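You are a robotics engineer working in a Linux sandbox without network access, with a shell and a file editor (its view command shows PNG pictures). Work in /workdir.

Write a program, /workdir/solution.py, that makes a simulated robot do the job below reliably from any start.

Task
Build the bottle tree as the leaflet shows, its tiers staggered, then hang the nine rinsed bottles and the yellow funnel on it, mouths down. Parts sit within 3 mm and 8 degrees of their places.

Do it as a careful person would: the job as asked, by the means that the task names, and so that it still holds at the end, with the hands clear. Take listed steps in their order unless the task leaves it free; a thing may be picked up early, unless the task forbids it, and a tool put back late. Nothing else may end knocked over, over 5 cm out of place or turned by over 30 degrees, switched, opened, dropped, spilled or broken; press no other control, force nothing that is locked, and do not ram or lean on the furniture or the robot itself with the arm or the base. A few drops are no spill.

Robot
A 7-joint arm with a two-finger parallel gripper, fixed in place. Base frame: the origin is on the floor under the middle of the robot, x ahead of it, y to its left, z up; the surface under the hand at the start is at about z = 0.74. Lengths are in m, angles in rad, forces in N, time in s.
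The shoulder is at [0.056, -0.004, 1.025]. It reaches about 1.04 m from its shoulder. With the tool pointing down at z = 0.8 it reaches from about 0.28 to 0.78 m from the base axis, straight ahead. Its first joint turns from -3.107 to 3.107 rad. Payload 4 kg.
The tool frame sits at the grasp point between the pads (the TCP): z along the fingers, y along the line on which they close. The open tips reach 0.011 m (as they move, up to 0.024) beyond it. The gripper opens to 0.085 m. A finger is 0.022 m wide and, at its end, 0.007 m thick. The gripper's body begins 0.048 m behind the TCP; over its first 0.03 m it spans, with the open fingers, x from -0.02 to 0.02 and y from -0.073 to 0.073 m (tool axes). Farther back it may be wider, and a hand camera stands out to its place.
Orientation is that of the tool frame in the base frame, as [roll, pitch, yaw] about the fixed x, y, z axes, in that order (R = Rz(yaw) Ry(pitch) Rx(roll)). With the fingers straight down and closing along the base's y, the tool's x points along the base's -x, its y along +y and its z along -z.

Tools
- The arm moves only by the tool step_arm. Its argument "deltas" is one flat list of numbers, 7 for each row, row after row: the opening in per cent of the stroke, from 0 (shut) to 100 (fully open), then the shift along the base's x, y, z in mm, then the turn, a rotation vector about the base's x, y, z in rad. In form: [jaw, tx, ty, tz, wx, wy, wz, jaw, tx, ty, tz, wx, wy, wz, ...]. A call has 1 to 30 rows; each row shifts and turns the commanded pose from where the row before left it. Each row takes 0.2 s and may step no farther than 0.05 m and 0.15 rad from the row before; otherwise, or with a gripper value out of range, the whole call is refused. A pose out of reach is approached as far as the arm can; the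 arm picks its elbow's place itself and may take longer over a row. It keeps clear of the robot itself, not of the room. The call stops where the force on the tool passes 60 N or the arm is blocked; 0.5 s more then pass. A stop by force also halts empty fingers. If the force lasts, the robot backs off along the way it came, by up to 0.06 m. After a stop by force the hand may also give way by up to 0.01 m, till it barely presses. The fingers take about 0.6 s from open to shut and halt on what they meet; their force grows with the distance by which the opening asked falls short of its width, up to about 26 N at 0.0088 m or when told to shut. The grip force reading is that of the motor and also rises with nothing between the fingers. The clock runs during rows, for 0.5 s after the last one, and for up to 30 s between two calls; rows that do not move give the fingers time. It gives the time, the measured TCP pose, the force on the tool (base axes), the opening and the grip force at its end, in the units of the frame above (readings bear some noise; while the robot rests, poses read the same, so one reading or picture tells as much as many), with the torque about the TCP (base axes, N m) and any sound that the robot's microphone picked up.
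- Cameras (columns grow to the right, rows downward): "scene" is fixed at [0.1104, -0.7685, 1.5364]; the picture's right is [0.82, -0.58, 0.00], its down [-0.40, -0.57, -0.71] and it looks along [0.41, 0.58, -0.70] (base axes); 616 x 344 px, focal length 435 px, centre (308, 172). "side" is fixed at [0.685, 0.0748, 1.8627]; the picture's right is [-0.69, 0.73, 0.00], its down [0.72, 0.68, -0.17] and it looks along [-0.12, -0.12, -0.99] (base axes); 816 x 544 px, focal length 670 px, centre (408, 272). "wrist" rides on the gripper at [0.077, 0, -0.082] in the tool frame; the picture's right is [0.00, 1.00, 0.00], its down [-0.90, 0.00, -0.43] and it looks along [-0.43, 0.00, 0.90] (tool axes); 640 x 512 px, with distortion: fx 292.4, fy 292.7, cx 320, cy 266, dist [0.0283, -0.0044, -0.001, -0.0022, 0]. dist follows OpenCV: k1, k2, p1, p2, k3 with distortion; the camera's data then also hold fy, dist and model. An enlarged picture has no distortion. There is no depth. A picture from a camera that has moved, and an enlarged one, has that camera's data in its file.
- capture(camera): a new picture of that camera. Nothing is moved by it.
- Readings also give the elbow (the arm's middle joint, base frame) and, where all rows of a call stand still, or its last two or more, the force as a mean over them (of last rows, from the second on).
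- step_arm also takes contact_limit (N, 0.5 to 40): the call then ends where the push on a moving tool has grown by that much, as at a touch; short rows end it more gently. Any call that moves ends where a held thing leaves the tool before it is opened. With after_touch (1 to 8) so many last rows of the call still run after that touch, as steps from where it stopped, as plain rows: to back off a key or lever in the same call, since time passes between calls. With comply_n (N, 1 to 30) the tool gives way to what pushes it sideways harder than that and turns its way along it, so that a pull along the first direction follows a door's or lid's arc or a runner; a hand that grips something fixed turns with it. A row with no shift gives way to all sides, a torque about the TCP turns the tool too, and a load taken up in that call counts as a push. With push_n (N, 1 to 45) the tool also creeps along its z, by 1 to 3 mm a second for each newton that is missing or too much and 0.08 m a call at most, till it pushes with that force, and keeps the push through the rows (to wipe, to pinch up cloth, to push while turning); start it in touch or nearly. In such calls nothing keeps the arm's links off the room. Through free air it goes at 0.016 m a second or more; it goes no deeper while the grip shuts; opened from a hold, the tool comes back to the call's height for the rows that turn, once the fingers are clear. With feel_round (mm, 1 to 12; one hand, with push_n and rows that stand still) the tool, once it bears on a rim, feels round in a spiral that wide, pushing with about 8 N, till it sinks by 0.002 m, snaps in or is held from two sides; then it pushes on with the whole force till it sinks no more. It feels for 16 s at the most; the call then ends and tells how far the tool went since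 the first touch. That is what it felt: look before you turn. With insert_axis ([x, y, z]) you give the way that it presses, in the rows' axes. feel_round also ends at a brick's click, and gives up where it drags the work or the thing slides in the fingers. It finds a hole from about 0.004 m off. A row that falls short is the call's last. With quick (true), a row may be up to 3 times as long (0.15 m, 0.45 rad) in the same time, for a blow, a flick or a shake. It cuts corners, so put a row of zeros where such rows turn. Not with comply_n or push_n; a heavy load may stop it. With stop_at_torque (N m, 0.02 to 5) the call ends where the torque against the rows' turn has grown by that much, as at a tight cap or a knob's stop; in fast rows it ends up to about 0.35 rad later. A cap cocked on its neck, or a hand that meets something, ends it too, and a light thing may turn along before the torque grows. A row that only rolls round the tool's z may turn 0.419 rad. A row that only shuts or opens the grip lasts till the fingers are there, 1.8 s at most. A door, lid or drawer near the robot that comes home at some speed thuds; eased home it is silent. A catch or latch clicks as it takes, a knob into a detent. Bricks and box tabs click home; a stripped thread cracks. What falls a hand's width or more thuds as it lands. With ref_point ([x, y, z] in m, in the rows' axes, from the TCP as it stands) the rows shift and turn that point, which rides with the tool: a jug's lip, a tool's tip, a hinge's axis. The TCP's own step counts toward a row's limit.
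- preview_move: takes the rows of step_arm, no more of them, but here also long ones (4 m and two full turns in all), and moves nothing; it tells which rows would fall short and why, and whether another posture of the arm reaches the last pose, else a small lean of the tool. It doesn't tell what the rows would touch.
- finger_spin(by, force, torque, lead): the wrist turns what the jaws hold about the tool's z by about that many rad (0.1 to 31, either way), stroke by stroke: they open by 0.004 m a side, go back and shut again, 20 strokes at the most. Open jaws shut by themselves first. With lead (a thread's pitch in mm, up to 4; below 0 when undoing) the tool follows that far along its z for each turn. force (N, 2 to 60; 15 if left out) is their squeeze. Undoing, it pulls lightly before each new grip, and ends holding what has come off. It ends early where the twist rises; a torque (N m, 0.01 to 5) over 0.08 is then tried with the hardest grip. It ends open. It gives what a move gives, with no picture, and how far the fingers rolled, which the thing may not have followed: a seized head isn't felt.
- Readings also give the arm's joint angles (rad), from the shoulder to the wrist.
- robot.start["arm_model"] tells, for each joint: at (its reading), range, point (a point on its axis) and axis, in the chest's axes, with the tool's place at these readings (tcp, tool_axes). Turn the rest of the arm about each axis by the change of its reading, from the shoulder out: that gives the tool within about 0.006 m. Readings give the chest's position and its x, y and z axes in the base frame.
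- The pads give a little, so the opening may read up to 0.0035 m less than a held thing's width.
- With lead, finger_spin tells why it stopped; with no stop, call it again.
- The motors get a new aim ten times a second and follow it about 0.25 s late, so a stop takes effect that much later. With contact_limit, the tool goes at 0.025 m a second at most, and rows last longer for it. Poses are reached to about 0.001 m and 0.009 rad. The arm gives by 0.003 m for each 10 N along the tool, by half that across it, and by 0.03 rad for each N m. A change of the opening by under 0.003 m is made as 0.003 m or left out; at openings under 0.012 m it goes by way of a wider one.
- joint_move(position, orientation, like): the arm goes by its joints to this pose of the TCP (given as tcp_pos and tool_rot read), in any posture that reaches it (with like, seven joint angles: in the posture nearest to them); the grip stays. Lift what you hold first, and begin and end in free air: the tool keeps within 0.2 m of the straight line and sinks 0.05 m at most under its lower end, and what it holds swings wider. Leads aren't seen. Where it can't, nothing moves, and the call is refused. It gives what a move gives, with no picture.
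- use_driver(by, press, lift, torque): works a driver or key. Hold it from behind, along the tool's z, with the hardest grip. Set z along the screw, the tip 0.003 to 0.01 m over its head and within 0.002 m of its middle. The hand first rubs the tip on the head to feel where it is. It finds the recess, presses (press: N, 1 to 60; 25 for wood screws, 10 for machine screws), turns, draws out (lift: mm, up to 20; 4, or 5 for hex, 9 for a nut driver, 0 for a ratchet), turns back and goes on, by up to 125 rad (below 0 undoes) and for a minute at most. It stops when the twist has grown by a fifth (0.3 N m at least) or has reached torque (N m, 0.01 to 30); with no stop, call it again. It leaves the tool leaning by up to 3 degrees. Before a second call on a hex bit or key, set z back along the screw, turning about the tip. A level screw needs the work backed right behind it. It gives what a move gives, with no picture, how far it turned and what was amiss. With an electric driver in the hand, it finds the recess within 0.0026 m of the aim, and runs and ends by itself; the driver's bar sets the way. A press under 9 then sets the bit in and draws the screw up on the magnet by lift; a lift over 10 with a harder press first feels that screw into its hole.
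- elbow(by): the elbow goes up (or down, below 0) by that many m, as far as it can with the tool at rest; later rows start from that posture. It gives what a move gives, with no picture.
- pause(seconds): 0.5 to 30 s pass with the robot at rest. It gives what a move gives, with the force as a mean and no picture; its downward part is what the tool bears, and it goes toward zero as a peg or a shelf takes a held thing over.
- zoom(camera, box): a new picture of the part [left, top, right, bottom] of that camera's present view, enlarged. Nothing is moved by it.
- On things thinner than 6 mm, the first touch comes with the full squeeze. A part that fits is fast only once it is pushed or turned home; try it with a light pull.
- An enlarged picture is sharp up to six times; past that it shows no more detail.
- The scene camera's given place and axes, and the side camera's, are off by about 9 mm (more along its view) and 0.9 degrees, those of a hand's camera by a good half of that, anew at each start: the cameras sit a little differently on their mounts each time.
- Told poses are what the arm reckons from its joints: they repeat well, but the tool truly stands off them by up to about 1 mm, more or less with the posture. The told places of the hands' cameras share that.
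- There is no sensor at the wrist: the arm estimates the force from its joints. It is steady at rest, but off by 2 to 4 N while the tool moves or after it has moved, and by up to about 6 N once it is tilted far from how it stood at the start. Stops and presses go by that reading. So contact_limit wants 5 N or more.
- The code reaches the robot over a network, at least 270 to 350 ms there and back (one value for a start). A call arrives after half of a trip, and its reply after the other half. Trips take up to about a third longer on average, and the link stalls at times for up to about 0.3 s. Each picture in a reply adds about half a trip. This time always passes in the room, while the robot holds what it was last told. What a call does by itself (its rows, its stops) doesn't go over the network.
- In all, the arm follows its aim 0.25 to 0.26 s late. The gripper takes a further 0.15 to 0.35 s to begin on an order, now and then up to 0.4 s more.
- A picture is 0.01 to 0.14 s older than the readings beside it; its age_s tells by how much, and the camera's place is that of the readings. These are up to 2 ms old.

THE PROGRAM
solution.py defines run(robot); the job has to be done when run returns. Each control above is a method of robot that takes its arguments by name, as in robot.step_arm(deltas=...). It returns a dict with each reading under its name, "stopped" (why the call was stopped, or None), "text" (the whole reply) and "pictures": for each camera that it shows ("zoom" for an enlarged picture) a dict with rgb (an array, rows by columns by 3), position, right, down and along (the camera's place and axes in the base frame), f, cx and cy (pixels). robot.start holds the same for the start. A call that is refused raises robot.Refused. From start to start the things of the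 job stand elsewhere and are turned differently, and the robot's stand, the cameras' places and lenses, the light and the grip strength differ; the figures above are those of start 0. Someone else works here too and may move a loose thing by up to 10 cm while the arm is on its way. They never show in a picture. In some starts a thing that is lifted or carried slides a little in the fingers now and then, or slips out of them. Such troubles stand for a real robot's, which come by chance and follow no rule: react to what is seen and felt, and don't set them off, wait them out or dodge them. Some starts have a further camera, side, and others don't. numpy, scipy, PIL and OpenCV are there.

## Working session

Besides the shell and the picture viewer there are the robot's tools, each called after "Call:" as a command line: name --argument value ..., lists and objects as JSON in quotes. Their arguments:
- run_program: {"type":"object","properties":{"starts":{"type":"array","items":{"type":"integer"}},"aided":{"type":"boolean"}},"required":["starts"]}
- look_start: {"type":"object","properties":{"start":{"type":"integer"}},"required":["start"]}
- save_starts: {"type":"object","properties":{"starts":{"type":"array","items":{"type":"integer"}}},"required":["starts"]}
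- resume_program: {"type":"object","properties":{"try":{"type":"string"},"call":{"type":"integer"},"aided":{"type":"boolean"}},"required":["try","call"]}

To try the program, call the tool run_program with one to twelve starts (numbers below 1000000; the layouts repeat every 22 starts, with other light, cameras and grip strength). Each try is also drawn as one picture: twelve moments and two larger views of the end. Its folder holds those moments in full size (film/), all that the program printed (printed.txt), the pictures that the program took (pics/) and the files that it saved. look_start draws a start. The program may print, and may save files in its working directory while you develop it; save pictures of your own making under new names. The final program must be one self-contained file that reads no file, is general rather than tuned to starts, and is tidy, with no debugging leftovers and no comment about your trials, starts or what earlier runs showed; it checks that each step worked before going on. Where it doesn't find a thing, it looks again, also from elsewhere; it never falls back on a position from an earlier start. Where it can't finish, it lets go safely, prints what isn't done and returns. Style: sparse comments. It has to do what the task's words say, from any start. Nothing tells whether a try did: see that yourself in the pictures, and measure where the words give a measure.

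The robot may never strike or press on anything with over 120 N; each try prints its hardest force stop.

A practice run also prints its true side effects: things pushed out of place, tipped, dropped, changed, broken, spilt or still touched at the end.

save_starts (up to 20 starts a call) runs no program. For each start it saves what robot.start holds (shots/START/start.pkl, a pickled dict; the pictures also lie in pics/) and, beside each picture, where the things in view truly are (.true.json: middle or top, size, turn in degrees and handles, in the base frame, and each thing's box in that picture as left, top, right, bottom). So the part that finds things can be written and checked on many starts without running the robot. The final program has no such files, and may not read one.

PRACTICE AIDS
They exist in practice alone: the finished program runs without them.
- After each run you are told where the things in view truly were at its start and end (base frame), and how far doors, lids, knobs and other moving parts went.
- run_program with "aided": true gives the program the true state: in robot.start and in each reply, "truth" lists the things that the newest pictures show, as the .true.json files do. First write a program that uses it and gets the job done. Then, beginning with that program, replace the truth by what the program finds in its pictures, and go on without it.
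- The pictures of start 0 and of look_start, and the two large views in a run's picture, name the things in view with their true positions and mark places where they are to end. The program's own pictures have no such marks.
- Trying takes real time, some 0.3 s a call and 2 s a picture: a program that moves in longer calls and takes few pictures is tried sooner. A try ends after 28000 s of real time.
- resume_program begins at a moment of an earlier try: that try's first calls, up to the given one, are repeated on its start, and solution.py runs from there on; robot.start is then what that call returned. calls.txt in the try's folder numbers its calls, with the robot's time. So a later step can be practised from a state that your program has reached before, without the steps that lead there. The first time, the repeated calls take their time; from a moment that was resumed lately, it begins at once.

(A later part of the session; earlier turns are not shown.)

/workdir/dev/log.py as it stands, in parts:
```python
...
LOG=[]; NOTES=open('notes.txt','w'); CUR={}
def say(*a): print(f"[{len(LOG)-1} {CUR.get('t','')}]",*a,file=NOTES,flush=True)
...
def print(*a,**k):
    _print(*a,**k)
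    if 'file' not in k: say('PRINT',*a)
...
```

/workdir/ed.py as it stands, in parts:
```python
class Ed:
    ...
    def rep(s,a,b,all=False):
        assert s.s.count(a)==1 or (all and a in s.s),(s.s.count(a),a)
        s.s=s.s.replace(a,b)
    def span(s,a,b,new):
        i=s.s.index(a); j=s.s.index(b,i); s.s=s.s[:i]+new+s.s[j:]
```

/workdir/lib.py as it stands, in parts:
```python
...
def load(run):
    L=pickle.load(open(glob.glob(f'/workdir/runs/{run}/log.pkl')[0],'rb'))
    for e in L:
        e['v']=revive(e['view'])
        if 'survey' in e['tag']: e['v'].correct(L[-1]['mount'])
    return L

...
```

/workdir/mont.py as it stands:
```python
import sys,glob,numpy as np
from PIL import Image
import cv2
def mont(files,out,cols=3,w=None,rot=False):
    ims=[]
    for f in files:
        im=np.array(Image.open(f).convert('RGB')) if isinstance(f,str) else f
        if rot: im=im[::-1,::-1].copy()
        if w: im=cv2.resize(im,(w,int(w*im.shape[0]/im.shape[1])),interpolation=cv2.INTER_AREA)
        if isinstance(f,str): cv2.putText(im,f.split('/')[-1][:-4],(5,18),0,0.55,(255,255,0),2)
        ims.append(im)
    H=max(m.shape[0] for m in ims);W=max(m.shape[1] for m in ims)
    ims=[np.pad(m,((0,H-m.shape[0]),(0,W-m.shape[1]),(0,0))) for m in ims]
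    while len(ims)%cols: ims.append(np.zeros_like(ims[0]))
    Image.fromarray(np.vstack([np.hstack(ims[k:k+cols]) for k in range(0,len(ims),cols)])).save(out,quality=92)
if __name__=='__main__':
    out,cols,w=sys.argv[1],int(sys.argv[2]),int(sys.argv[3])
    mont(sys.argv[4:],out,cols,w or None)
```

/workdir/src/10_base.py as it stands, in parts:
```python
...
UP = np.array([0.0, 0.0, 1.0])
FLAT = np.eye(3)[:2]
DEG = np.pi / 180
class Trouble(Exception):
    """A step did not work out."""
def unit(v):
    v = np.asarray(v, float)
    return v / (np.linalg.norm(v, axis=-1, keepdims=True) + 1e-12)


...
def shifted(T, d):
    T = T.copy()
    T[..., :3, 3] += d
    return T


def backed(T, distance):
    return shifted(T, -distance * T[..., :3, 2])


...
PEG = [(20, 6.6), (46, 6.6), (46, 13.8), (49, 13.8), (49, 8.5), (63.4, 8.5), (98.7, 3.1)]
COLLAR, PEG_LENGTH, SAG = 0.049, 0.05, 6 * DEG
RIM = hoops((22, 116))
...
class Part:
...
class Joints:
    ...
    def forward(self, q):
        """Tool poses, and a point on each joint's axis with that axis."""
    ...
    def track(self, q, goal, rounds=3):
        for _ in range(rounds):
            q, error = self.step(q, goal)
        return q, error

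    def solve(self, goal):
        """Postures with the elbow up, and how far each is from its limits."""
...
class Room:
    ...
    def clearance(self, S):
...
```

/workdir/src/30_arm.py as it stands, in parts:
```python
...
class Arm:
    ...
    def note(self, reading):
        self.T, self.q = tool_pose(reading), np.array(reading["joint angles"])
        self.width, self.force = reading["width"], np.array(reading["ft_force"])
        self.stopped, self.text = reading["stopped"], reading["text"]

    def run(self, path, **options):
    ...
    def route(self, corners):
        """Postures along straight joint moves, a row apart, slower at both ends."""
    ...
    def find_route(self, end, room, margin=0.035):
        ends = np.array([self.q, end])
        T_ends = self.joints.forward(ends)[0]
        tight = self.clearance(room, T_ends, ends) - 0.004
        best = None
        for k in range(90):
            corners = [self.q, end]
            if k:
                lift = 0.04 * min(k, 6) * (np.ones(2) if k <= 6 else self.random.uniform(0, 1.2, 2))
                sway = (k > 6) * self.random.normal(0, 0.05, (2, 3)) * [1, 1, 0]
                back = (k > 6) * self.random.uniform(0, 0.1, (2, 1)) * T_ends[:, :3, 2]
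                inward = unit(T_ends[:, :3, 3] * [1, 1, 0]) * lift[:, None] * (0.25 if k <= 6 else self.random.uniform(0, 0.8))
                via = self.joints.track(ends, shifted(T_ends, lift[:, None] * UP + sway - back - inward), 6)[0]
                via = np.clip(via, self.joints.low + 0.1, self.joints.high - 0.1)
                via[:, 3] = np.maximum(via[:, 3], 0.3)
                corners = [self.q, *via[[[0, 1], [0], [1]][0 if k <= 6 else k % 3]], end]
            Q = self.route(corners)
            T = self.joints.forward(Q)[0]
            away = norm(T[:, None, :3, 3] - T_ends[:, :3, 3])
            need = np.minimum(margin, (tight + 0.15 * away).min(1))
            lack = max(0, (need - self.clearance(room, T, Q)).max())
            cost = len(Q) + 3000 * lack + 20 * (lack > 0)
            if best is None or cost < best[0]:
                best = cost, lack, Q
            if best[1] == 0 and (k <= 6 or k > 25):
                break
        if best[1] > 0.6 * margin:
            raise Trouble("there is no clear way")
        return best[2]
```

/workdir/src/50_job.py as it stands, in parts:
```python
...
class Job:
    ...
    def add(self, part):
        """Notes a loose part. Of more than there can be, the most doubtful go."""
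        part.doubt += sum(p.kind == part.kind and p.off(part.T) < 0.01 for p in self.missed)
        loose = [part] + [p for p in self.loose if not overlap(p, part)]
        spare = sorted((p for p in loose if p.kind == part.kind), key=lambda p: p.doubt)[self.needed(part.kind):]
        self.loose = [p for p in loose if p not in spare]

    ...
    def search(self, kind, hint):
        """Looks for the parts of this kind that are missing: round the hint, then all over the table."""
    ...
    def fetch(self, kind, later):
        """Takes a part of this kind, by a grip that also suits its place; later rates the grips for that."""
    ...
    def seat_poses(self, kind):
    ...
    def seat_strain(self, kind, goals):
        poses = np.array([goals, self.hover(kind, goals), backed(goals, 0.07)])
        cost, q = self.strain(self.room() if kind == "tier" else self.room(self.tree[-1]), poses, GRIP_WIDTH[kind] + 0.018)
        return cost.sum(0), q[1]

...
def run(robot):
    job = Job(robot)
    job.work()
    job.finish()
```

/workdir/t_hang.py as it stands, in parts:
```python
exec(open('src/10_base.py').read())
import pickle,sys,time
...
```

```bash
cd /workdir && cat src/50_job.py
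```

```text
# ---------------------------------------------------------------- the job

ORDER = ("dish", "spacer", "tier", "tier", "tier", "spacer", "spike", "funnel")
TIERS = (2, 3, 4)
SIZE = {"dish": 0.05, "spacer": 0.05, "tier": 0.08, "spike": 0.055, "funnel": 0.06, "bottle": 0.075}
NO_LOAD = np.zeros((0, 4))
STAND_OFF = 0.066
ALL_ROUND = np.arange(-150, 181, 30) * DEG


class Job:
    def __init__(self, robot):
        self.robot, self.arm = robot, Arm(robot)
        self.plan = self.leaflet = self.held = self.origin = None
        self.loose, self.tree, self.hung, self.missed = [], [], {}, []
        self.setbacks, self.checked = 0, False

    def parts(self, *without):
        return [p for p in (*self.loose, *self.tree, *self.hung.values()) if p not in without]

    def room(self, *without, floor=TABLE):
        return Room(floor, [p.beads for p in self.parts(*without)], self.leaflet)

    def support(self, point):
        """The height of what lies under a point: the dish's floor or the table."""
        return TABLE + DISH_FLOOR * (norm((point - self.tree[0].middle)[:2]) < 0.105)

    def strain(self, room, poses, width, load=NO_LOAD):
        """How awkward each pose is (10 or more if it will not do), and its posture."""
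        flat = poses.reshape(-1, 4, 4)
        q, slack = self.arm.joints.solve(flat)
        clear = self.arm.clearance(room, flat, q, width, load)
        cost = sum(np.maximum(1 - x, 0) ** 2 + 10 * (x < 0) for x in (clear / 0.02, slack / 0.3))
        return cost.reshape(poses.shape[:-2]), q.reshape(poses.shape[:-2] + (7,))

    def detour(self, q):
        """The cost of getting to each posture, with a dash of chance so that what failed is tried another way."""
        return 0.07 * np.abs(q - self.arm.q).max(-1) + 0.2 * self.setbacks * self.arm.random.random(q.shape[:-1])

    def face(self, target, distance, lean=0.2, ways=(0,), sides=ALL_ROUND, ahead=15 * DEG):
        """Points the camera down at the target, from the handiest of several poses."""
        arm, room = self.arm, self.room(floor=TABLE + 0.04)
        out, extra = heading(target - arm.joints.shoulder), np.array([0, -0.15, 0.2, 0.45, 0.8])
        poses = np.array([[aimed(target, distance, (lean + more) * level(out + way) - UP, level(out + side), ahead)
                           for way in ways for side in sides] for more in extra])
        arm.jaw = 100.0
        cost, q = self.strain(room, poses, 0.085)
        cost += 1.5 * np.abs(extra)[:, None] + self.detour(q)
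        if cost.min() >= 10:
            raise Trouble("a place cannot be looked at")
        arm.travel(poses.reshape(-1, 4, 4)[cost.argmin()], room)

    def look(self, target, distance, radius=None, **how):
        self.face(target, distance, **how)
        return self.arm.snap(target if radius else None, radius)

    # ---- finding things

    def survey(self):
        self.loose, self.tree, self.arm.mount[:] = [], [], 0
        scene = View(self.robot.start["pictures"]["scene"])
        dish = Plan([scene], TABLE + 0.02).largest("red", 0.05, 0.08)
        middle = heading(self.arm.T[:3, 3] if dish is None else dish)
        views = []
        for a in middle + np.array([0.5, 0, -0.5]) * np.copysign(1, wrap(heading(self.arm.T[:3, 3]) - middle)):
            T = aimed(0.72 * level(a) + TABLE * UP, 0.62, 0.45 * level(a) - UP, level(a), 20 * DEG)
            self.arm.travel(T, Room(TABLE + 0.2, leaflet=self.leaflet))
            views.append(self.arm.snap())
        self.arm.cloth = max(view.cloth for view in views)
        for view in views:
            view.cloth = self.arm.cloth
        dish = Plan(views, TABLE + 0.02).largest("red", 0.07, 0.12)
        if dish is None:
            raise Trouble("the dish is not to be seen")
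        dish = dish - 0.02 * UP
        self.leaflet = Plan(views, TABLE + 0.003).find_leaflet(dish)
        self.tree = [Part("dish", pose(dish))]
        self.measure_tree(views, self.arm.mount)
        self.leaflet = Plan(views, TABLE + 0.003).find_leaflet(dish)
        plan = Plan(views, TABLE, self.leaflet)
        mat = plan.largest("pale", 0.12, 0.15)
        self.plan = plan
        for view in views:
            self.take_stock(view)
        if mat is not None:
            self.find_bottles(mat)

    def move_tree(self, T):
        move = T @ inv(self.tree[0].T)
        for part in (*self.tree, *self.hung.values()):
            part.T = move @ part.T

    def measure_tree(self, wide=(), mount=None):
        """Fits the tree to pictures from three sides; with a mount, the hand camera's error too."""
        dish, height = self.tree[0], self.tree[-1].T[2, 3] - TABLE
        far = [self.look(dish.middle, distance + height, 0.135, sides=[side]) for side, distance in ((0, 0.38), (1.4, 0.27), (-1.4, 0.3))]
        reds = [cv2.GaussianBlur(100 * v.colours["red"].astype(np.float32), (0, 0), 1.5) for v in far]
        self.move_tree(refine(far, RIM, dish.T, [0.02, 0.02, 0, 0, 0, 0], [20, 15, 10, 5, 2], mount=mount, images=reds)[0])
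        near = [self.look(self.tree[-1].middle, 0.16 + height, 0.045 + height / 2, lean=0.2 + height, ways=[side * height * 2],
                          sides=[side], ahead=18 * DEG) for side in (-1.7, 0, 1.7)]
        model = placed(shape(self.tree), inv(dish.T))
        fits = [refine(near, model, dish.T @ S, [0.003, 0.003, 0, 0, 0, 0.15], [3, 2, 1, 1]) for S in spins(range(-24, 36, 12))]
        views = [*wide, *far, *near]
        T, _ = refine(views, model, max(fits, key=lambda f: f[1])[0], [0.005, 0.005, 0, 0, 0, 0.1], [3, 2, 1.5, 1, 1], mount=mount)
        self.move_tree(T)
        shares = [refine([v], model, T, [0.001, 0.001, 0, 0, 0, 0], [2, 1])[1] for v in views if v.shows(dish.middle[None])[0]]
        say("tree", np.round(shares, 2), T[:3, 3], heading(T[:3, 0]) / DEG, self.arm.mount * 1000)
        if min(shares) < 0.25:
            raise Trouble("the tree did not stay where it was")
        return near

    def find_tree(self):
        """Finds the tree anew, and strikes off what does not sit on it."""
        dish = self.tree[0]
        view = self.look(dish.middle, 0.52)
        T, score = seek(view, view.steps, RIM, dish.T, dish.middle, lattice(0.15, 0.003, *FLAT), [0 * UP], 0.0015)
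        say("rim", np.round(gap(dish.T, T)[0] * 1000), round(score, 2))
        self.move_tree(T)
        views = self.measure_tree()
        while len(self.tree) > (len(ORDER) - 1 if self.hung else 1):
            top, blockers = self.tree[-1], shape(self.tree[:-1])
            fits = [refine(views, MODEL[top.kind], shifted(top.T, z * UP), [0.004, 0.004, 0.004, 0.1, 0.1, 0.1],
                           [5, 3, 2, 1, 1], blockers=blockers) for z in (0, 0.007, 0.014)]
            T, share = max(fits, key=lambda f: f[1])
            say("top", top.kind, np.round(np.array(gap(top.T, T)).ravel() * 1000, 1), share)
            if share > 0.35 and self.is_seated(top, T):
                break
            self.tree.pop()
            if share > 0.35:
                self.loose.append(Part(top.kind, T, -5))
                break
            self.search(top.kind, top.middle)

    def is_seated(self, part, T):
        loose = 2 if part.kind == "funnel" else 1
        return norm(T[:3, 3] - part.T[:3, 3]) < 0.004 * loose and slant(T[:3, 2]) < 6 * DEG * loose

    def add(self, part):
        """Notes a loose part. Of more than there can be, the most doubtful go."""
        part.doubt += sum(p.kind == part.kind and p.off(part.T) < 0.01 for p in self.missed)
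        loose = [part] + [p for p in self.loose if not overlap(p, part)]
        spare = sorted((p for p in loose if p.kind == part.kind), key=lambda p: p.doubt)[self.needed(part.kind):]
        self.loose = [p for p in loose if p not in spare]

    def needed(self, kind):
        return 9 - len(self.hung) if kind == "bottle" else ORDER[len(self.tree):].count(kind)

    def lacks(self, kind):
        return sum(p.kind == kind and p.doubt < 1 for p in self.loose) < self.needed(kind)

    def take_stock(self, view):
        """Has a close look at every patch of colour that the known parts do not explain."""
        for colour, near in patches(view, self.plan, self.parts()):
            known = self.parts()
            if norm(near[:2]) > 1.05 or any(norm((p.middle - near)[:2]) < 0.6 * SIZE[p.kind] for p in known):
                continue
            close = self.look(near + 0.03 * UP, 0.3, 0.11 if colour == "red" else 0.08, lean=0.55, ways=np.arange(-2, 3) * 45 * DEG)
            part, score = identify(close, colour, np.r_[near[:2], self.support(near)], known)
            say("stock", colour, near, part and (part.kind, part.T[:3, 3], round(slant(part.T[:3, 2]) / DEG)), round(score, 2))
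            if score > 0.4:
                part.doubt = max(0, 0.7 - score)
                self.add(part)

    def find_bottles(self, spot):
        middle = np.r_[spot[:2], TABLE + MAT + BOTTLE_RADIUS]
        self.face(middle, 0.46, lean=0.0)
        tiles = [self.arm.snap(middle + 0.11 * self.arm.T[:3, :3] @ [x, y, 0], 0.135) for x in (-1, 1) for y in (-1, 1)]
        view = overhead(tiles, middle, 0.25)
        others = shape(self.parts(*(p for p in self.loose if p.kind == "bottle")))
        covered = behind_leaflet(view, self.leaflet) | behind_hand(view) | silhouette(view, others) | ~view.rgb.any(-1)
        covered, cloth = covered.astype(np.float32), view.colours["blue"].astype(np.float32)

        def in_sight(bottle):
            X = bottle.beads[:, :3]
            return np.abs(X - middle).max() < 0.23 and not sample(covered, view.pixel(X)).any()

        self.loose = [p for p in self.loose if p.kind != "bottle" or not in_sight(p)]
        found = lying_bottles(view, middle, 0.23)
        say("bottles", [(round(s, 2), in_sight(b)) for b, s in found])
        for bottle, score in found:
            if score > 0.2 and in_sight(bottle) and self.plan.covers(bottle.middle):
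                off_mat = sample(cloth, view.pixel(bottle.middle + lattice(0.03, 0.01, *FLAT))).mean() > 0.5
                self.add(Part("bottle", shifted(bottle.T, -MAT * UP * off_mat), (0.24 / score) ** 8))

    def search(self, kind, hint):
        """Looks for the parts of this kind that are missing: round the hint, then all over the table."""
        spots = self.plan.X[::80, ::80][self.plan.top[::80, ::80]]
        spots = spots[(norm(spots[:, :2]) < 0.9) & (Room(0, [], self.leaflet).clearance(spheres_at(spots, 0)[:, None]) > 0.06)]
        seen = np.full((1, 3), 9.0)
        for spot in [np.r_[hint[:2], TABLE], *spots[np.argsort(norm(spots - hint))]]:
            if self.lacks(kind) and norm(seen - spot).min() > 0.12:
                seen = np.vstack([seen, spot])
                try:
                    self.find_bottles(spot) if kind == "bottle" else self.take_stock(self.look(spot, 0.5))
                except Trouble as trouble:
                    print("While searching:", trouble)

    # ---- taking a thing and letting go

    def sight(self, part):
        """Measures a loose part anew and tells how far it stood off."""
        view = self.arm.snap(part.middle, SIZE[part.kind])
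        if part.kind == "bottle":
            turned = Part("bottle", about(part.middle, np.pi * UP) @ part.T)
            T, score = max((fit_lying(view, p, 0.03, 0.008) for p in (part, turned)), key=lambda f: f[1])
        else:
            T, score = fit_standing(view, part, 0.012, shape(self.parts(part)))
        off = part.off(T)
        say("sight", part.kind, round(off * 1000, 1), round(score, 2))
        if score < (0.25 if part.kind == "bottle" else 0.35):
            return np.inf
        part.T = T
        return off

    def fetch(self, kind, later):
        """Takes a part of this kind, by a grip that also suits its place; later rates the grips for that."""
        holds, costs = grips(kind)
        costs = costs + later(holds)
        for _ in range(5):
            if not any(p.kind == kind and p.doubt < 1 for p in self.loose):
                self.search(kind, self.tree[0].middle)
            plans, parts = [], [p for p in self.loose if p.kind == kind]
            for part, tight in product(parts, (False, True)):
                room = self.room(*(parts if tight and kind == "bottle" else [part]), floor=self.support(part.middle))
                poses, opening = part.T @ holds, GRIP_WIDTH[kind] + (0.008 if tight else 0.02)
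                cost, q = self.strain(room, np.array([poses, backed(poses, 0.07)]), opening)
                cost = costs + cost.sum(0) + self.detour(q[1])
                if cost.min() < 10:
                    plans.append((cost.min() + part.doubt + 3 * tight, part, holds[cost.argmin()], opening))
            if not plans:
                self.loose = [p for p in self.loose if p not in parts]
                continue
            say("plan", kind, round(min(p[0] for p in plans), 2))
            if self.grasp(*min(plans, key=lambda p: p[0])[1:]):
                return
        raise Trouble(f"no {kind} could be taken")

    def grasp(self, part, hold, opening):
        arm = self.arm
        arm.jaw = opening / 0.00085
        arm.travel(backed(part.T @ hold, 0.07), self.room())
        off = self.sight(part)
        if off < 0.015:
            goal = part.T @ hold
            arm.line(goal, 0.01, contact_limit=8)
            off = self.sight(part)
            if arm.is_at(goal, 0.003) and off < 0.005:
                arm.set_jaw(0)
                say("grip", arm.width)
                if -0.005 < arm.width - GRIP_WIDTH[part.kind] < 0.007:
                    self.lift(part)
                    return True
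                arm.set_jaw(opening)
            arm.line(backed(goal, 0.07))
        part.doubt += 0.3
        self.setbacks += 1
        if off == np.inf:
            self.loose.remove(part)
            self.missed.append(part)
            self.search(part.kind, part.middle)
        return False

    def lift(self, part):
        arm = self.arm
        self.loose.remove(part)
        if part.doubt >= 0:
            self.origin = part.T
        self.held = Part(part.kind, shifted(inv(arm.T) @ part.T, [0, -(inv(arm.T) @ np.r_[part.middle, 1])[1], 0]))
        arm.load = self.held.beads
        arm.line(shifted(arm.aim, 0.05 * (UP if part.doubt < 0 else unit(2 * UP - arm.aim[:3, 2]))))
        if arm.stopped:
            raise Trouble(arm.stopped)

    def is_held(self):
        return self.arm.width > GRIP_WIDTH[self.held.kind] - 0.006

    def sight_held(self, view):
        """Measures how the part lies in the fingers now."""
        part = Part(self.held.kind, self.arm.T @ self.held.T)
        T, score = fit_held(view, part, self.arm.T)
        say("held", part.kind, np.round(np.array(gap(part.T, T)).ravel() @ np.kron(np.eye(2), self.arm.T[:3, :3]) * 1000, 1), round(score, 2))
        if not self.is_held() or score < 0.3:
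            raise Trouble(f"the {part.kind} is not in the fingers as it was")
        self.held.T = inv(self.arm.T) @ T
        self.arm.load = self.held.beads

    def sight_tree(self, view, part, blockers=()):
        """The pose of a part of the tree as seen from close by."""
        T, share = fit_built(view, part, self.tree, blockers)
        say("target", part.kind, np.round(np.array(gap(part.T, T)).ravel() * 1000, 1), round(share, 2))
        if share < 0.35:
            raise Trouble("the tree is not where it was")
        return T

    def release(self, retreat):
        self.arm.set_jaw(GRIP_WIDTH[self.held.kind] + 0.018)
        self.held, self.arm.load = None, NO_LOAD
        self.arm.line(backed(self.arm.aim, retreat))

    def put_back(self):
        arm, kind = self.arm, self.held.kind
        places = self.origin @ spins(range(0, 360, SYMMETRY[kind]))
        goals = places @ inv(self.held.T)
        cost, q = self.strain(self.room(), np.array([goals, shifted(goals, 0.05 * UP)]), GRIP_WIDTH[kind] + 0.018)
        k = (cost.sum(0) + self.detour(q[1])).argmin()
        arm.travel(shifted(goals[k], 0.05 * UP), self.room())
        arm.line(shifted(goals[k], 0.001 * UP), 0.005, contact_limit=6)
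        self.loose.append(Part(kind, places[k]))
        self.release(0.07)

    def free_hand(self):
        """Puts back what is held; if it has fallen, looks where it went."""
        if self.held and self.is_held():
            self.put_back()
        elif self.held:
            kind, below = self.held.kind, self.arm.T[:3, 3]
            self.release(0.03)
            self.search(kind, below)

    # ---- building

    def seat_poses(self, kind):
        below = self.tree[-1]
        yaws = np.arange(0, 360, 30 if kind == "funnel" else 60)
        if kind == "tier":
            away = heading(below.T[:3, 3] - self.arm.joints.shoulder)
            turn = below.kind == "tier" or abs(wrap(heading(below.T[:3, 0]) - away, 120 * DEG)) < 30 * DEG
            yaws = yaws[int(turn)::2]
        return shifted(below.T, SEAT[below.kind] * UP) @ spins(yaws)

    def hover(self, kind, goal):
        """A pose over the seat from which the camera sees both the held part and its post."""
        up, aside = (0.085, 0.065) if kind == "funnel" else (0.04, 0.045)
        x = goal[..., :3, 0]
        return shifted(goal, up * UP - aside * np.clip(1 + 2 * x[..., 2:], 0, 1) * unit(x * [1, 1, 0]))

    def seat_strain(self, kind, goals):
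        poses = np.array([goals, self.hover(kind, goals), backed(goals, 0.07)])
        cost, q = self.strain(self.room() if kind == "tier" else self.room(self.tree[-1]), poses, GRIP_WIDTH[kind] + 0.018)
        return cost.sum(0), q[1]

    def stack(self, kind):
        arm, below = self.arm, self.tree[-1]
        self.fetch(kind, lambda holds: self.seat_strain(kind, self.seat_poses(kind)[:, None] @ holds)[0].min(0))
        places = inv(below.T) @ self.seat_poses(kind)
        goals = below.T @ places @ inv(self.held.T)
        cost, q = self.seat_strain(kind, goals)
        k = (cost + self.detour(q)).argmin()
        for _ in range(3):
            arm.travel(self.hover(kind, goals[k]), self.room())
            above = apply(arm.T, self.held.middle[None])[0]
            view = arm.snap((above + below.middle) / 2, norm(above - below.middle) / 2 + 0.04)
            self.sight_held(view)
            place = self.sight_tree(view, below, placed(self.held.model, arm.T)) @ places[k]
            if self.lower(place @ inv(self.held.T), 0.07 if kind == "funnel" else 0.024):
                self.release(0.07)
                self.tree.append(Part(kind, below.T @ places[k]))
                return self.check_top(Part(kind, place))
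        raise Trouble(f"the {kind} does not go on")

    def lower(self, goal, above):
        """Brings the held part over its post and down till it bears. False if it is not home by then."""
        arm = self.arm
        over = shifted(goal, max(above, arm.aim[2, 3] - goal[2, 3]) * UP)
        if not arm.run([*between(arm.aim, over, 0.02), *between(over, shifted(goal, above * UP), 0.02), shifted(goal, above * UP)]):
            raise Trouble(arm.stopped or "the arm did not get there")
        arm.line(shifted(goal, -0.003 * UP), 0.005, contact_limit=7)
        say("seat", np.round(gap(goal, arm.T)[0] * 1000, 1), arm.force, (arm.stopped or "")[:50])
        if arm.T[2, 3] - goal[2, 3] < 0.009 or not self.is_held():
            return True
        arm.line(over)
        return False

    def check_top(self, part):
        view = self.arm.snap(part.middle, 0.08)
        T, share = refine([view], MODEL[part.kind], part.T, [0.003, 0.003, 0.003, 0.02, 0.02, 0.05], [3, 2, 1, 1])
        say("after", np.round(np.array(gap(part.T, T)).ravel() * 1000, 1), round(share, 2))
        if share < 0.4 or not self.is_seated(part, T):
            raise Trouble(f"the {part.kind} is not seen in its place")
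        self.tree[-1].T = frame(self.tree[-1].T[:3, 3], UP, T[:3, 0])

    # ---- hanging

    def peg(self, n, k):
        return self.tree[n].T @ PEGS[k] @ pose(COLLAR * UP)

    def hang_strain(self, peg, goals):
        poses = np.array([goals, shifted(goals, STAND_OFF * peg[:3, 2]), backed(goals, 0.05)])
        cost, q = self.strain(self.room(), poses, GRIP_WIDTH["bottle"] + 0.016)
        return cost.sum(0), q[1]

    def sight_tiers(self, way=0.0):
        """The tiers have play on their posts: measures how each is turned now."""
        view, scores = self.look(self.tree[3].middle + 0.02 * UP, 0.36, 0.15, lean=0.6, ways=[way]), []
        for tier in [self.tree[n] for n in TIERS]:
            model, blockers = MODEL["tier"], shape(p for p in self.tree if p is not tier)
            shifts, turns = lattice(0.003, 0.001, *FLAT), lattice(0.12, 0.015, UP)
            T, score = seek(view, view.steps, model, tier.T, tier.middle, shifts, turns, 0.0005, blockers)
            T, _ = refine([view], model, T, [0.002, 0.002, 0.0003, 0, 0, 0.03], [2, 1, 1], blockers=blockers)
            say("tier", np.round(np.array(gap(tier.T, T)).ravel() * 1000, 1), round(score, 2))
            scores.append(score)
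            if score > 0.25:
                tier.T = frame(tier.T[:3, 3], UP, T[:3, 0])
        if np.mean(scores) < 0.25:
            raise Trouble("the tree does not stand as it was built")
        return view

    def hang(self, n, k):
        self.sight_tiers()
        arm, peg, rolls = self.arm, self.peg(n, k), spins(range(0, 360, 15))
        self.fetch("bottle", lambda holds: self.hang_strain(peg, (peg @ rolls)[:, None] @ holds)[0].min(0))
        goals = peg @ rolls @ inv(self.held.T)
        cost, q = self.hang_strain(peg, goals)
        i = (cost + self.detour(q)).argmin()
        say("hang", n, k, "roll", i * 15, "cost", round(cost[i], 2), "tilt", round(180 - slant(self.held.T[2, :3]) / DEG))
        arm.travel(shifted(goals[i], STAND_OFF * peg[:3, 2]), self.room())
        tier = self.sight_tree(arm.snap(peg[:3, 3] + 0.01 * peg[:3, 2], 0.06), self.tree[n])
        self.sight_held(arm.snap(apply(arm.T, self.held.middle[None])[0], 0.066))
        self.thread(tier, tier @ inv(self.tree[n].T) @ peg @ rolls[i])
        self.release(0.05)
        self.check_bottle(n, k)

    def thread(self, tier, place):
        """Slides the held bottle down a peg till it is nearly home, easing the tier to the middle of its play."""
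        arm, axis, goal = self.arm, place[:3, 2], place @ inv(self.held.T)
        entry = shifted(goal, 0.058 * axis)
        if not arm.run([*between(arm.aim, entry, 0.02), entry]):
            raise Trouble(arm.stopped or "the arm did not get there")
        twist = wrap(heading(self.tree[0].T[:3, 0]) - heading(tier[:3, 0]), 60 * DEG)
        home = about(tier[:3, 3], np.clip(twist, -2.5 * DEG, 2.5 * DEG) * UP) @ shifted(goal, 0.003 * axis)
        say("entry", np.round(gap(entry, arm.T)[0] @ (tier @ PEGS[int(np.argmax([(tier @ P)[:3, 2] @ axis for P in PEGS]))])[:3, :3] * 1000, 1))
        arm.line(home, 0.005, contact_limit=6)
        say("home", np.round(gap(home, arm.T)[0] @ (tier @ PEGS[int(np.argmax([(tier @ P)[:3, 2] @ axis for P in PEGS]))])[:3, :3] * 1000, 1))
        short = gap(home, arm.T)[0] @ axis
        say("on", round(short * 1000, 1), "twist", round(twist / DEG, 1), arm.force, (arm.stopped or "")[:50])
        if short > 0.009 and self.is_held():
            arm.line(shifted(goal, STAND_OFF * axis), 0.01)
            raise Trouble("a bottle does not go on its peg")

    def sagging(self, n, k):
        return Part("bottle", self.peg(n, k) @ pose(w=[0, SAG, 0]))

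    def check_bottle(self, n, k):
        peg = self.peg(n, k)
        bottle = self.hung[n, k] = self.sagging(n, k)
        T, score = fit_hung(self.arm.snap(bottle.middle, 0.075), bottle, peg, shape(self.tree))
        short = (T[:3, 3] - peg[:3, 3]) @ peg[:3, 2]
        say("hung", round(short * 1000, 1), round(score, 2))
        if score < 0.28 or short > 0.005:
            self.check_bottles([(n, k)])

    def check_bottles(self, pegs):
        """Looks at these pegs from several sides; a bottle that is missing from one is sought."""
        for way in (0, -70 * DEG, 70 * DEG):
            if pegs:
                view = self.sight_tiers(way)
                fits = {key: fit_hung(view, self.sagging(*key), self.peg(*key), shape(self.tree)) for key in pegs}
                say("check", {key: (round(f[1], 2), round(norm(f[0][:3, 3] - self.peg(*key)[:3, 3]) * 1000)) for key, f in fits.items()})
                pegs = [key for key, (T, score) in fits.items() if score < 0.28 or norm(T[:3, 3] - self.peg(*key)[:3, 3]) > 0.006]
        for key in pegs:
            bottle = self.hung.pop(key)
            self.search("bottle", bottle.middle)
            if self.lacks("bottle"):
                self.hung[key] = bottle
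                print("A bottle is not seen properly on its peg.")

    # ---- the whole of it

    def free_pegs(self):
        """The empty pegs from the lowest tier up; on a tier, those that point away from the robot first."""
        away = unit(self.tree[0].T[:3, 3] * [1, 1, 0])
        pegs = [(n, k) for n in TIERS for k in range(3) if (n, k) not in self.hung]
        return sorted(pegs, key=lambda key: (key[0], -self.peg(*key)[:3, 2] @ away))

    def step(self):
        """Does the next thing that the leaflet asks for."""
        if self.plan is None:
            self.survey()
        elif len(self.tree) < len(ORDER) - 1:
            self.stack(ORDER[len(self.tree)])
        elif self.free_pegs():
            self.hang(*self.free_pegs()[0])
        elif len(self.tree) < len(ORDER):
            self.stack("funnel")
        else:
            self.check_bottles(list(self.hung))
            self.checked = not self.free_pegs()

    def work(self):
        failures = 0
        for _ in range(60):
            if self.checked or failures > 4:
                return
            try:
                if failures and self.plan:
                    self.free_hand()
                    self.find_tree()
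                self.step()
                failures = self.setbacks = 0
            except (Trouble, self.robot.Refused) as trouble:
                print("Trying again:", trouble)
                failures += 1
                self.setbacks += 1

    def finish(self):
        if self.checked:
            return print("The tree is built; the nine bottles and the funnel hang on it.")
        try:
            if self.held and self.is_held():
                self.put_back()
        except (Trouble, self.robot.Refused) as trouble:
            print("The held part could not be put back:", trouble)
        self.arm.line(shifted(self.arm.aim, 0.05 * UP), contact_limit=8)
        print("Not done:", ", ".join([*ORDER[max(1, len(self.tree)):], f"{9 - len(self.hung)} bottles"]))


def run(robot):
    job = Job(robot)
    job.work()
    job.finish()
```

```bash
cd /workdir && cat > mkf.sh <<'EOF'
cd /workdir; cat src/*.py | grep -v '^ *say(' > final.py; python3 -m pyflakes final.py; python3 -c "import ast;ast.parse(open('final.py').read())"; wc -l final.py; awk 'length>125' final.py | wc -l
EOF
sh mkf.sh; cat dev/log.py; grep -n "say" final.py; ls runs | tail -12; grep -n -B12 -A12 "no clear way" runs/017_start67/notes.txt | cut -c1-200
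```

```text
1505 final.py
15


import pickle,sys,time,traceback
np.set_printoptions(precision=4,suppress=True,linewidth=170)
LOG=[]; NOTES=open('notes.txt','w'); CUR={}
def say(*a): print(f"[{len(LOG)-1} {CUR.get('t','')}]",*a,file=NOTES,flush=True)
_print=print
def print(*a,**k):
    _print(*a,**k)
    if 'file' not in k: say('PRINT',*a)
class Tap:
    def __init__(s,robot): s.r=robot
    def __getattr__(s,n):
        a=getattr(s.r,n)
        if n in('start','Refused'): return a
        def f(**k):
            r=a(**k); CUR['t']=r.get('time_s'); CUR['n']=CUR.get('n',0)+1
            if r.get('truth') is not None: CUR['truth']=r['truth']
            if 'sound' in r['text'] or (r.get('stopped') and 'as much as was asked' not in r['stopped']): print('!! call',CUR['n'],(r.get('stopped') or '')[:60],[l for l in r['text'].split('\n') if l.split(':')[0] in('time_s','tcp_pos','width') or 'sound' in l])
            return r
        return f
def run(robot):
    j=CUR['job']=Job(Tap(robot)); snap=j.arm.snap
    def tapped(*a,**k):
        v=snap(*a,**k); f=sys._getframe(1); tag=[]
        while f and f.f_code.co_name!='step' and f.f_code.co_name!='work': tag.append(f.f_code.co_name); f=f.f_back
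        d={a:b for a,b in v.__dict__.items() if a not in('tone','rgb')}; d['png']=cv2.imencode('.png',v.rgb)[1]
        LOG.append(dict(tag=' '.join(tag),view=d,truth=CUR.get('truth'),T=j.arm.T,width=j.arm.width,mount=j.arm.mount.copy(),target=a,leaflet=j.leaflet,call=CUR['n'],
          held=j.held and (j.held.kind,j.held.T),tree=[(p.kind,p.T) for p in j.tree],loose=[(p.kind,p.T) for p in j.loose],hung={k:p.T for k,p in j.hung.items()}))
        return v
    j.arm.snap=tapped
    try: j.work(); j.finish()
    except Exception: print(traceback.format_exc())
    finally: print('time',CUR['t'],'cpu',round(time.process_time())); pickle.dump(LOG,open('log.pkl','wb'))
016_start42
016_start43
016_start45
016_start51
017_start46
017_start53
017_start54
017_start56
017_start57
017_start63
017_start67
017_start73
179-[96 None] plan bottle 0.33
180-[97 None] sight bottle 0.4 0.47
181-[98 None] sight bottle 0.4 0.48
182-[98 610.9] grip 0.0377
183-[98 612.3] hang 4 1 roll 315 cost 0.0 tilt 55
184-[99 None] target tier [-1.2  0.6  0.2  0.  -0.   8.8] 0.84
185-[100 None] held bottle [0.4 0.3 0.3 0.  0.  0. ] 0.37
186-[100 621.7] entry [ 0.6 -0.2  0.3]
187-[100 624.7] home [-0.8 -0.3 -0.3]
188-[100 624.7] on -0.3 twist 0.8 [ 2.6  0.3 -2. ] 
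189-[101 None] hung 1.5 0.51
190-[101 None] plan funnel 1.16
191:[101 None] PRINT Trying again: there is no clear way
192-[102 None] rim [0. 0. 0.] 0.57
193-[108 None] tree [0.66 0.64 0.64 0.71 0.71 0.72] [ 0.6466 -0.2898  0.74  ] 30.262299051573947 [-5.7062 -0.069  -8.8024 -7.9673  5.5367  3.3748]
194-[108 None] plan funnel 1.13
195-[109 None] sight funnel 1.5 0.53
196-[110 None] sight funnel 2.1 0.49
197-[110 705.8] grip 0.0159
198-[111 None] held funnel [  0.3  -0.1  -0.9   1.2 -18.4   2.2] 0.67
199-[111 None] target spike [ 0.3  0.7  0.  -0.   0.   0. ] 0.82
200-[111 719.6] SHORT [-0.0006 -0.0003 -0.005 ] [-0.0022  0.0017 -0.0025] [-0.909  0.723 -0.023  1.384 -1.176  1.189  1.991] [-0.4  0.6  0.4] 
201-[111 719.6] seat [0.6 0.3 2. ] [-0.4  0.6  0.4] stopped in row 15: the force on the tool changed b
202-[112 None] after [ -0.2  -0.3   4.    8.5 -15.9  -0. ] 0.7
203-[113 None] tier [ 1.   0.1 -0.   0.   0.  -9.6] 0.35
python3.13: No module named pyflakes
```

```bash
cd /workdir && cat lib.py ed.py && python3 - <<'EOF'
import re,ast
s=open('final.py').read()
t=ast.parse(s)
names=set()
for n in ast.walk(t):
    if isinstance(n,(ast.FunctionDef,ast.ClassDef)): names.add(n.name)
for n in t.body:
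    if isinstance(n,ast.Assign):
        for x in ast.walk(n.targets[0]):
            if isinstance(x,ast.Name): names.add(x.id)
for n in ast.walk(t):
    if isinstance(n,ast.Attribute) and isinstance(n.ctx,ast.Store): names.add(n.attr)
for nm in sorted(names):
    c=len(re.findall(r'\b'+nm+r'\b',s))
    if c<2: print('unused',nm)
for a in ('force','text','stopped','doubt','missed'):
    print(a,[i+1 for i,l in enumerate(s.splitlines()) if re.search(r'\.'+a+r'\b',l)])
EOF
```

```text
import glob,pickle,sys,time
for f in sorted(glob.glob('/workdir/src/*.py')): exec(compile(open(f).read(),f,'exec'))
from mont import mont
from PIL import Image
np.set_printoptions(precision=4,suppress=True,linewidth=170)
def revive(d):
    v=View.__new__(View); v.cloth=1.42; v.__dict__.update(d); v.rgb=cv2.imdecode(d['png'],1) if 'png' in d else d['rgb']; v.tone=cv2.GaussianBlur(20*np.sqrt(v.rgb.astype(np.float32)+10),(0,0),1.0); return v
def draw(v,model,im=None,col=(0,255,0),see=True,step=0.002):
    X,_=edges(model,v.eye,step); X=X[v.shows(X)]
    if see: X=X[~hidden(model,X,v.eye)]
    im=v.rgb.copy() if im is None else im
    for u in v.pixel(X): cv2.circle(im,tuple(np.round(u*8).astype(int)),5,col,-1,cv2.LINE_AA,3)
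    return im
exec(open('/workdir/dev/e6.py').read().split('class Tap')[0])
RUNS=[r.split('/')[-2] for r in sorted(glob.glob('/workdir/runs/*/log.pkl'))]
def load(run):
    L=pickle.load(open(glob.glob(f'/workdir/runs/{run}/log.pkl')[0],'rb'))
    for e in L:
        e['v']=revive(e['view'])
        if 'survey' in e['tag']: e['v'].correct(L[-1]['mount'])
    return L

def say(*a): print(*a)
class Ed:
    def __init__(s,p): s.p='/workdir/src/'+p; s.s=open(s.p).read()
    def __enter__(s): return s
    def __exit__(s,t,*a):
        if t is None: open(s.p,'w').write(s.s)
    def rep(s,a,b,all=False):
        assert s.s.count(a)==1 or (all and a in s.s),(s.s.count(a),a)
        s.s=s.s.replace(a,b)
    def span(s,a,b,new):
        i=s.s.index(a); j=s.s.index(b,i); s.s=s.s[:i]+new+s.s[j:]
unused PEG_LENGTH
unused force
force [849]
text [850]
stopped [850, 859, 934, 935, 948, 949, 950, 1267, 1268, 1360, 1418]
doubt [196, 1141, 1143, 1150, 1161, 1218, 1227, 1251, 1262, 1266]
missed [1019, 1141, 1255]
```

```bash
cd /workdir && cat > t31.py <<'EOF'
exec(open('lib.py').read())
L=pickle.load(open('runs/017_start67/log.pkl','rb'))
e=L[101]; print(e['tag'],e['T'][:3,3],e['width'],[ (k,T[:3,3]) for k,T in e['loose']], e['tree'][0][1][:3,3])
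print(e['leaflet'])
import subprocess
print(subprocess.run("grep -n '' runs/017_start67/calls.txt | sed -n '%d,%dp' | cut -c1-200"%(e['call']-3,e['call']+4),shell=True,capture_output=True,text=True).stdout)
print(glob.glob('shots/*')[:30])
EOF
python3 t31.py; cat t29.py | head -30
```

```text
check_bottle hang [ 0.5442 -0.1847  0.9646] 0.0562 [('funnel', array([ 0.751 , -0.6537,  0.74  ]))] [ 0.6486 -0.2896  0.74  ]
[[ 0.4994  0.0508 -0.8649  0.8675]
 [-0.0254  0.9987  0.044  -0.2663]
 [ 0.866  -0.      0.5     0.8729]
 [ 0.      0.      0.      1.    ]]
288:288 624.7 s step_arm
289:289 626.4 s step_arm
290:290 627.8 s step_arm
291:291 628.2 s zoom
292:292 636.7 s step_arm
293:293 638.6 s step_arm
294:294 638.9 s zoom
295:295 643.4 s step_arm

['shots/3', 'shots/8', 'shots/5', 'shots/17', 'shots/21', 'shots/9', 'shots/2', 'shots/11', 'shots/13', 'shots/6', 'shots/14', 'shots/19', 'shots/7', 'shots/0', 'shots/20', 'shots/10', 'shots/18', 'shots/15', 'shots/12', 'shots/16', 'shots/4', 'shots/1']
exec(open('lib.py').read())
from multiprocessing import Pool
def one(run):
    L=pickle.load(open(f'runs/{run}/log.pkl','rb')); out=[]
    for i,e in enumerate(L):
        if e['tag']=='stack' and L[i+1]['tag'].startswith('check_top'):
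            v=revive(e['view']); tree=[Part(k,T) for k,T in e['tree']]; z=0.74+np.cumsum([0]+[SEAT[p.kind] for p in tree[:-1]])
            ax=[Part(p.kind,frame([*tree[0].T[:2,3],h],UP,p.T[:3,0])) for p,h in zip(tree,z)]
            T,s=fit_built(v,ax[-1],ax,placed(MODEL[e['held'][0]],e['T']@e['held'][1])); old=L[i+1]['tree'][len(tree)-1][1]
            d,w=gap(old,T); out.append([len(tree),norm(d[:2])*1000,d[2]*1000,w[2]/DEG,s,norm((T[:3,3]-ax[-1].T[:3,3])[:2])*1000])
    return out
if __name__=='__main__':
    with Pool(2) as p: A=np.vstack(p.map(one,[r for r in RUNS if r.startswith('016')]))
    for n in range(1,8):
        a=A[A[:,0]==n]; print(n,'dxy',np.round(np.percentile(a[:,1],[50,100]),1),'dz',np.round(np.percentile(a[:,2],[0,50,100]),1),'yaw',np.round(np.percentile(a[:,3],[0,100]),1),'share',np.round(np.percentile(a[:,4],[0,50]),2),'off axis',np.round(np.percentile(a[:,5],[50,100]),1))
```

```bash
cd /workdir && cat > t31.py <<'EOF'
exec(open('lib.py').read())
class R: pass
def mkjob(e,start):
    r=R(); r.start=pickle.load(open(f'shots/{start%22}/start.pkl','rb')); r.start.setdefault('stopped',None); r.start.setdefault('text','')
    j=Job(r); j.leaflet=e['leaflet']; j.tree=[Part(k,T) for k,T in e['tree']]; j.loose=[Part(k,T) for k,T in e['loose']]; j.hung={k:Part('bottle',T) for k,T in e['hung'].items()}
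    a=j.arm; a.T=a.aim=e['T']; a.q=a.joints.solve(e['T'][None])[0][0]; a.width=e['width']
    return j
if __name__=='__main__':
    L=pickle.load(open('runs/017_start67/log.pkl','rb'))
    j=mkjob(L[101],67); a=j.arm
    print(a.q)
    def grasp(part,hold,opening):
        a.jaw=opening/0.00085; goal=backed(part.T@hold,0.07); end,sl=a.joints.solve(goal[None]); print(goal,end,sl)
        room=j.room(); ends=np.array([a.q,end[0]]); print('tight',a.clearance(room,a.joints.forward(ends)[0],ends))
        for i in range(6):
            t=time.time()
            try: Q=a.find_route(end[0],room); print(len(Q),time.time()-t, a.clearance(room,a.joints.forward(Q)[0],Q).min())
            except Trouble as x: print(x,time.time()-t)
        return True
    j.grasp=grasp
    j.fetch('funnel', lambda holds: j.seat_strain('funnel', j.seat_poses('funnel')[:, None] @ holds)[0].min(0))
EOF
python3 t31.py
```

```text
[ 0.2689  0.9325  0.0066  2.1022  1.7248  1.555  -0.4191]
plan funnel 0.92
[[ 0.433  -0.5     0.75    0.6881]
 [-0.25   -0.866  -0.433  -0.6173]
 [ 0.866   0.     -0.5     0.8467]
 [ 0.      0.      0.      1.    ]] [[-0.8915  1.1386 -0.0119  1.1214 -1.9682  0.3333  2.1858]] [0.2333]
tight [0.0189 0.0609]
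there is no clear way 0.6405119895935059
56 0.6035051345825195 0.02363941248605455
57 0.6159834861755371 0.020635439276123255
53 0.18254590034484863 0.01840386928856383
59 0.33008670806884766 0.024478333074198583
there is no clear way 0.6209568977355957
```

```bash
cd /workdir && cp -r src src_017 && python3 - <<'EOF'
from ed import Ed
with Ed('30_arm.py') as e:
    e.span("        best = None\n        for k in range(90):","            Q = self.route(corners)",
'''        best = None
        for k in range(300):
            corners = [self.q, *self.waypoints(ends, T_ends, k), end]
''')
    e.rep('''            if best[1] == 0 and (k <= 6 or k > 25):
                break
        if best[1] > 0.6 * margin:
            raise Trouble("there is no clear way")
        return best[2]
''','''            if best[1] == 0 and not 6 < k <= 25 or best[1] < 0.3 * margin and k > 90:
                break
        if best[1] > 0.6 * margin:
            raise Trouble("there is no clear way")
        return best[2]

    def waypoints(self, ends, T_ends, k):
        """Postures to pass on the k-th attempt: none, then ever higher over both ends, then picked at random."""
        if k == 0:
            return []
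        outward = unit(T_ends[:, :3, 3] * [1, 1, 0])
        if k <= 6:
            shift = 0.04 * k * (UP - 0.25 * outward)
        else:
            lift, inward, back = self.random.uniform(0, [0.29, 0.8, 0.1], (2, 3)).T[..., None] * (1 + k / 300)
            shift = lift * (UP - inward * outward) - back * T_ends[:, :3, 2] + self.random.normal(0, 0.05, (2, 2)) @ FLAT
        via = self.joints.track(ends, shifted(T_ends, shift), 6)[0]
        via = np.clip(via, self.joints.low + 0.1, self.joints.high - 0.1)
        via[:, 3] = np.maximum(via[:, 3], 0.3)
        return via if k <= 6 else via[[[0, 1], [0], [1]][k % 3]]
''')
    e.rep('''        self.width, self.force = reading["width"], np.array(reading["ft_force"])
        self.stopped, self.text = reading["stopped"], reading["text"]
''','''        self.width, self.stopped = reading["width"], reading["stopped"]
        say(None, self, reading)
''')
with Ed('10_base.py') as e:
    e.rep("COLLAR, PEG_LENGTH, SAG = 0.049, 0.05, 6 * DEG","COLLAR, SAG = 0.049, 6 * DEG")
s=open('dev/log.py').read()
s=s.replace('''def say(*a): print(f"[{len(LOG)-1} {CUR.get('t','')}]",*a,file=NOTES,flush=True)''','''def say(*a):
    if a[0] is None: a[1].force,a[1].text=np.array(a[2]["ft_force"]),a[2]["text"]; return
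    print(f"[{len(LOG)-1} {CUR.get('t','')}]",*a,file=NOTES,flush=True)''')
open('dev/log.py','w').write(s)
s=open('lib.py').read().replace("def say(*a): print(*a)","def say(*a):\n    if a[0] is not None: print(*a)")
open('lib.py','w').write(s)
EOF
sed -i 's/for i in range(6):/for i in range(20):/' t31.py; python3 t31.py
```

```text
[ 0.2689  0.9325  0.0066  2.1022  1.7248  1.555  -0.4191]
plan funnel 0.92
[[ 0.433  -0.5     0.75    0.6881]
 [-0.25   -0.866  -0.433  -0.6173]
 [ 0.866   0.     -0.5     0.8467]
 [ 0.      0.      0.      1.    ]] [[-0.8915  1.1386 -0.0119  1.1214 -1.9682  0.3333  2.1858]] [0.2333]
tight [0.0189 0.0609]
62 0.4933459758758545 0.018345740549922843
51 0.496143102645874 0.025258634295925272
58 0.4587819576263428 0.023141766288047545
53 0.41602230072021484 0.023819497388028812
54 0.18952131271362305 0.026281954034188662
56 0.5205292701721191 0.029998982687470133
51 0.5171353816986084 0.02993179611565615
57 0.30321288108825684 0.022006134745750368
55 0.1947317123413086 0.021758137450677763
58 0.5409660339355469 0.020970771871209812
56 0.19058489799499512 0.01859081550620107
53 0.4546539783477783 0.03115488804823419
52 0.5553536415100098 0.02825480296077736
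53 0.19094204902648926 0.02013552065526167
58 0.27509641647338867 0.020716925453845195
54 0.29964280128479004 0.023513511214696685
52 0.59206223487854 0.01879247082724783
58 0.554959774017334 0.021580156394282998
54 0.1798877716064453 0.020819247447472725
51 0.19065237045288086 0.019625564646502232
```

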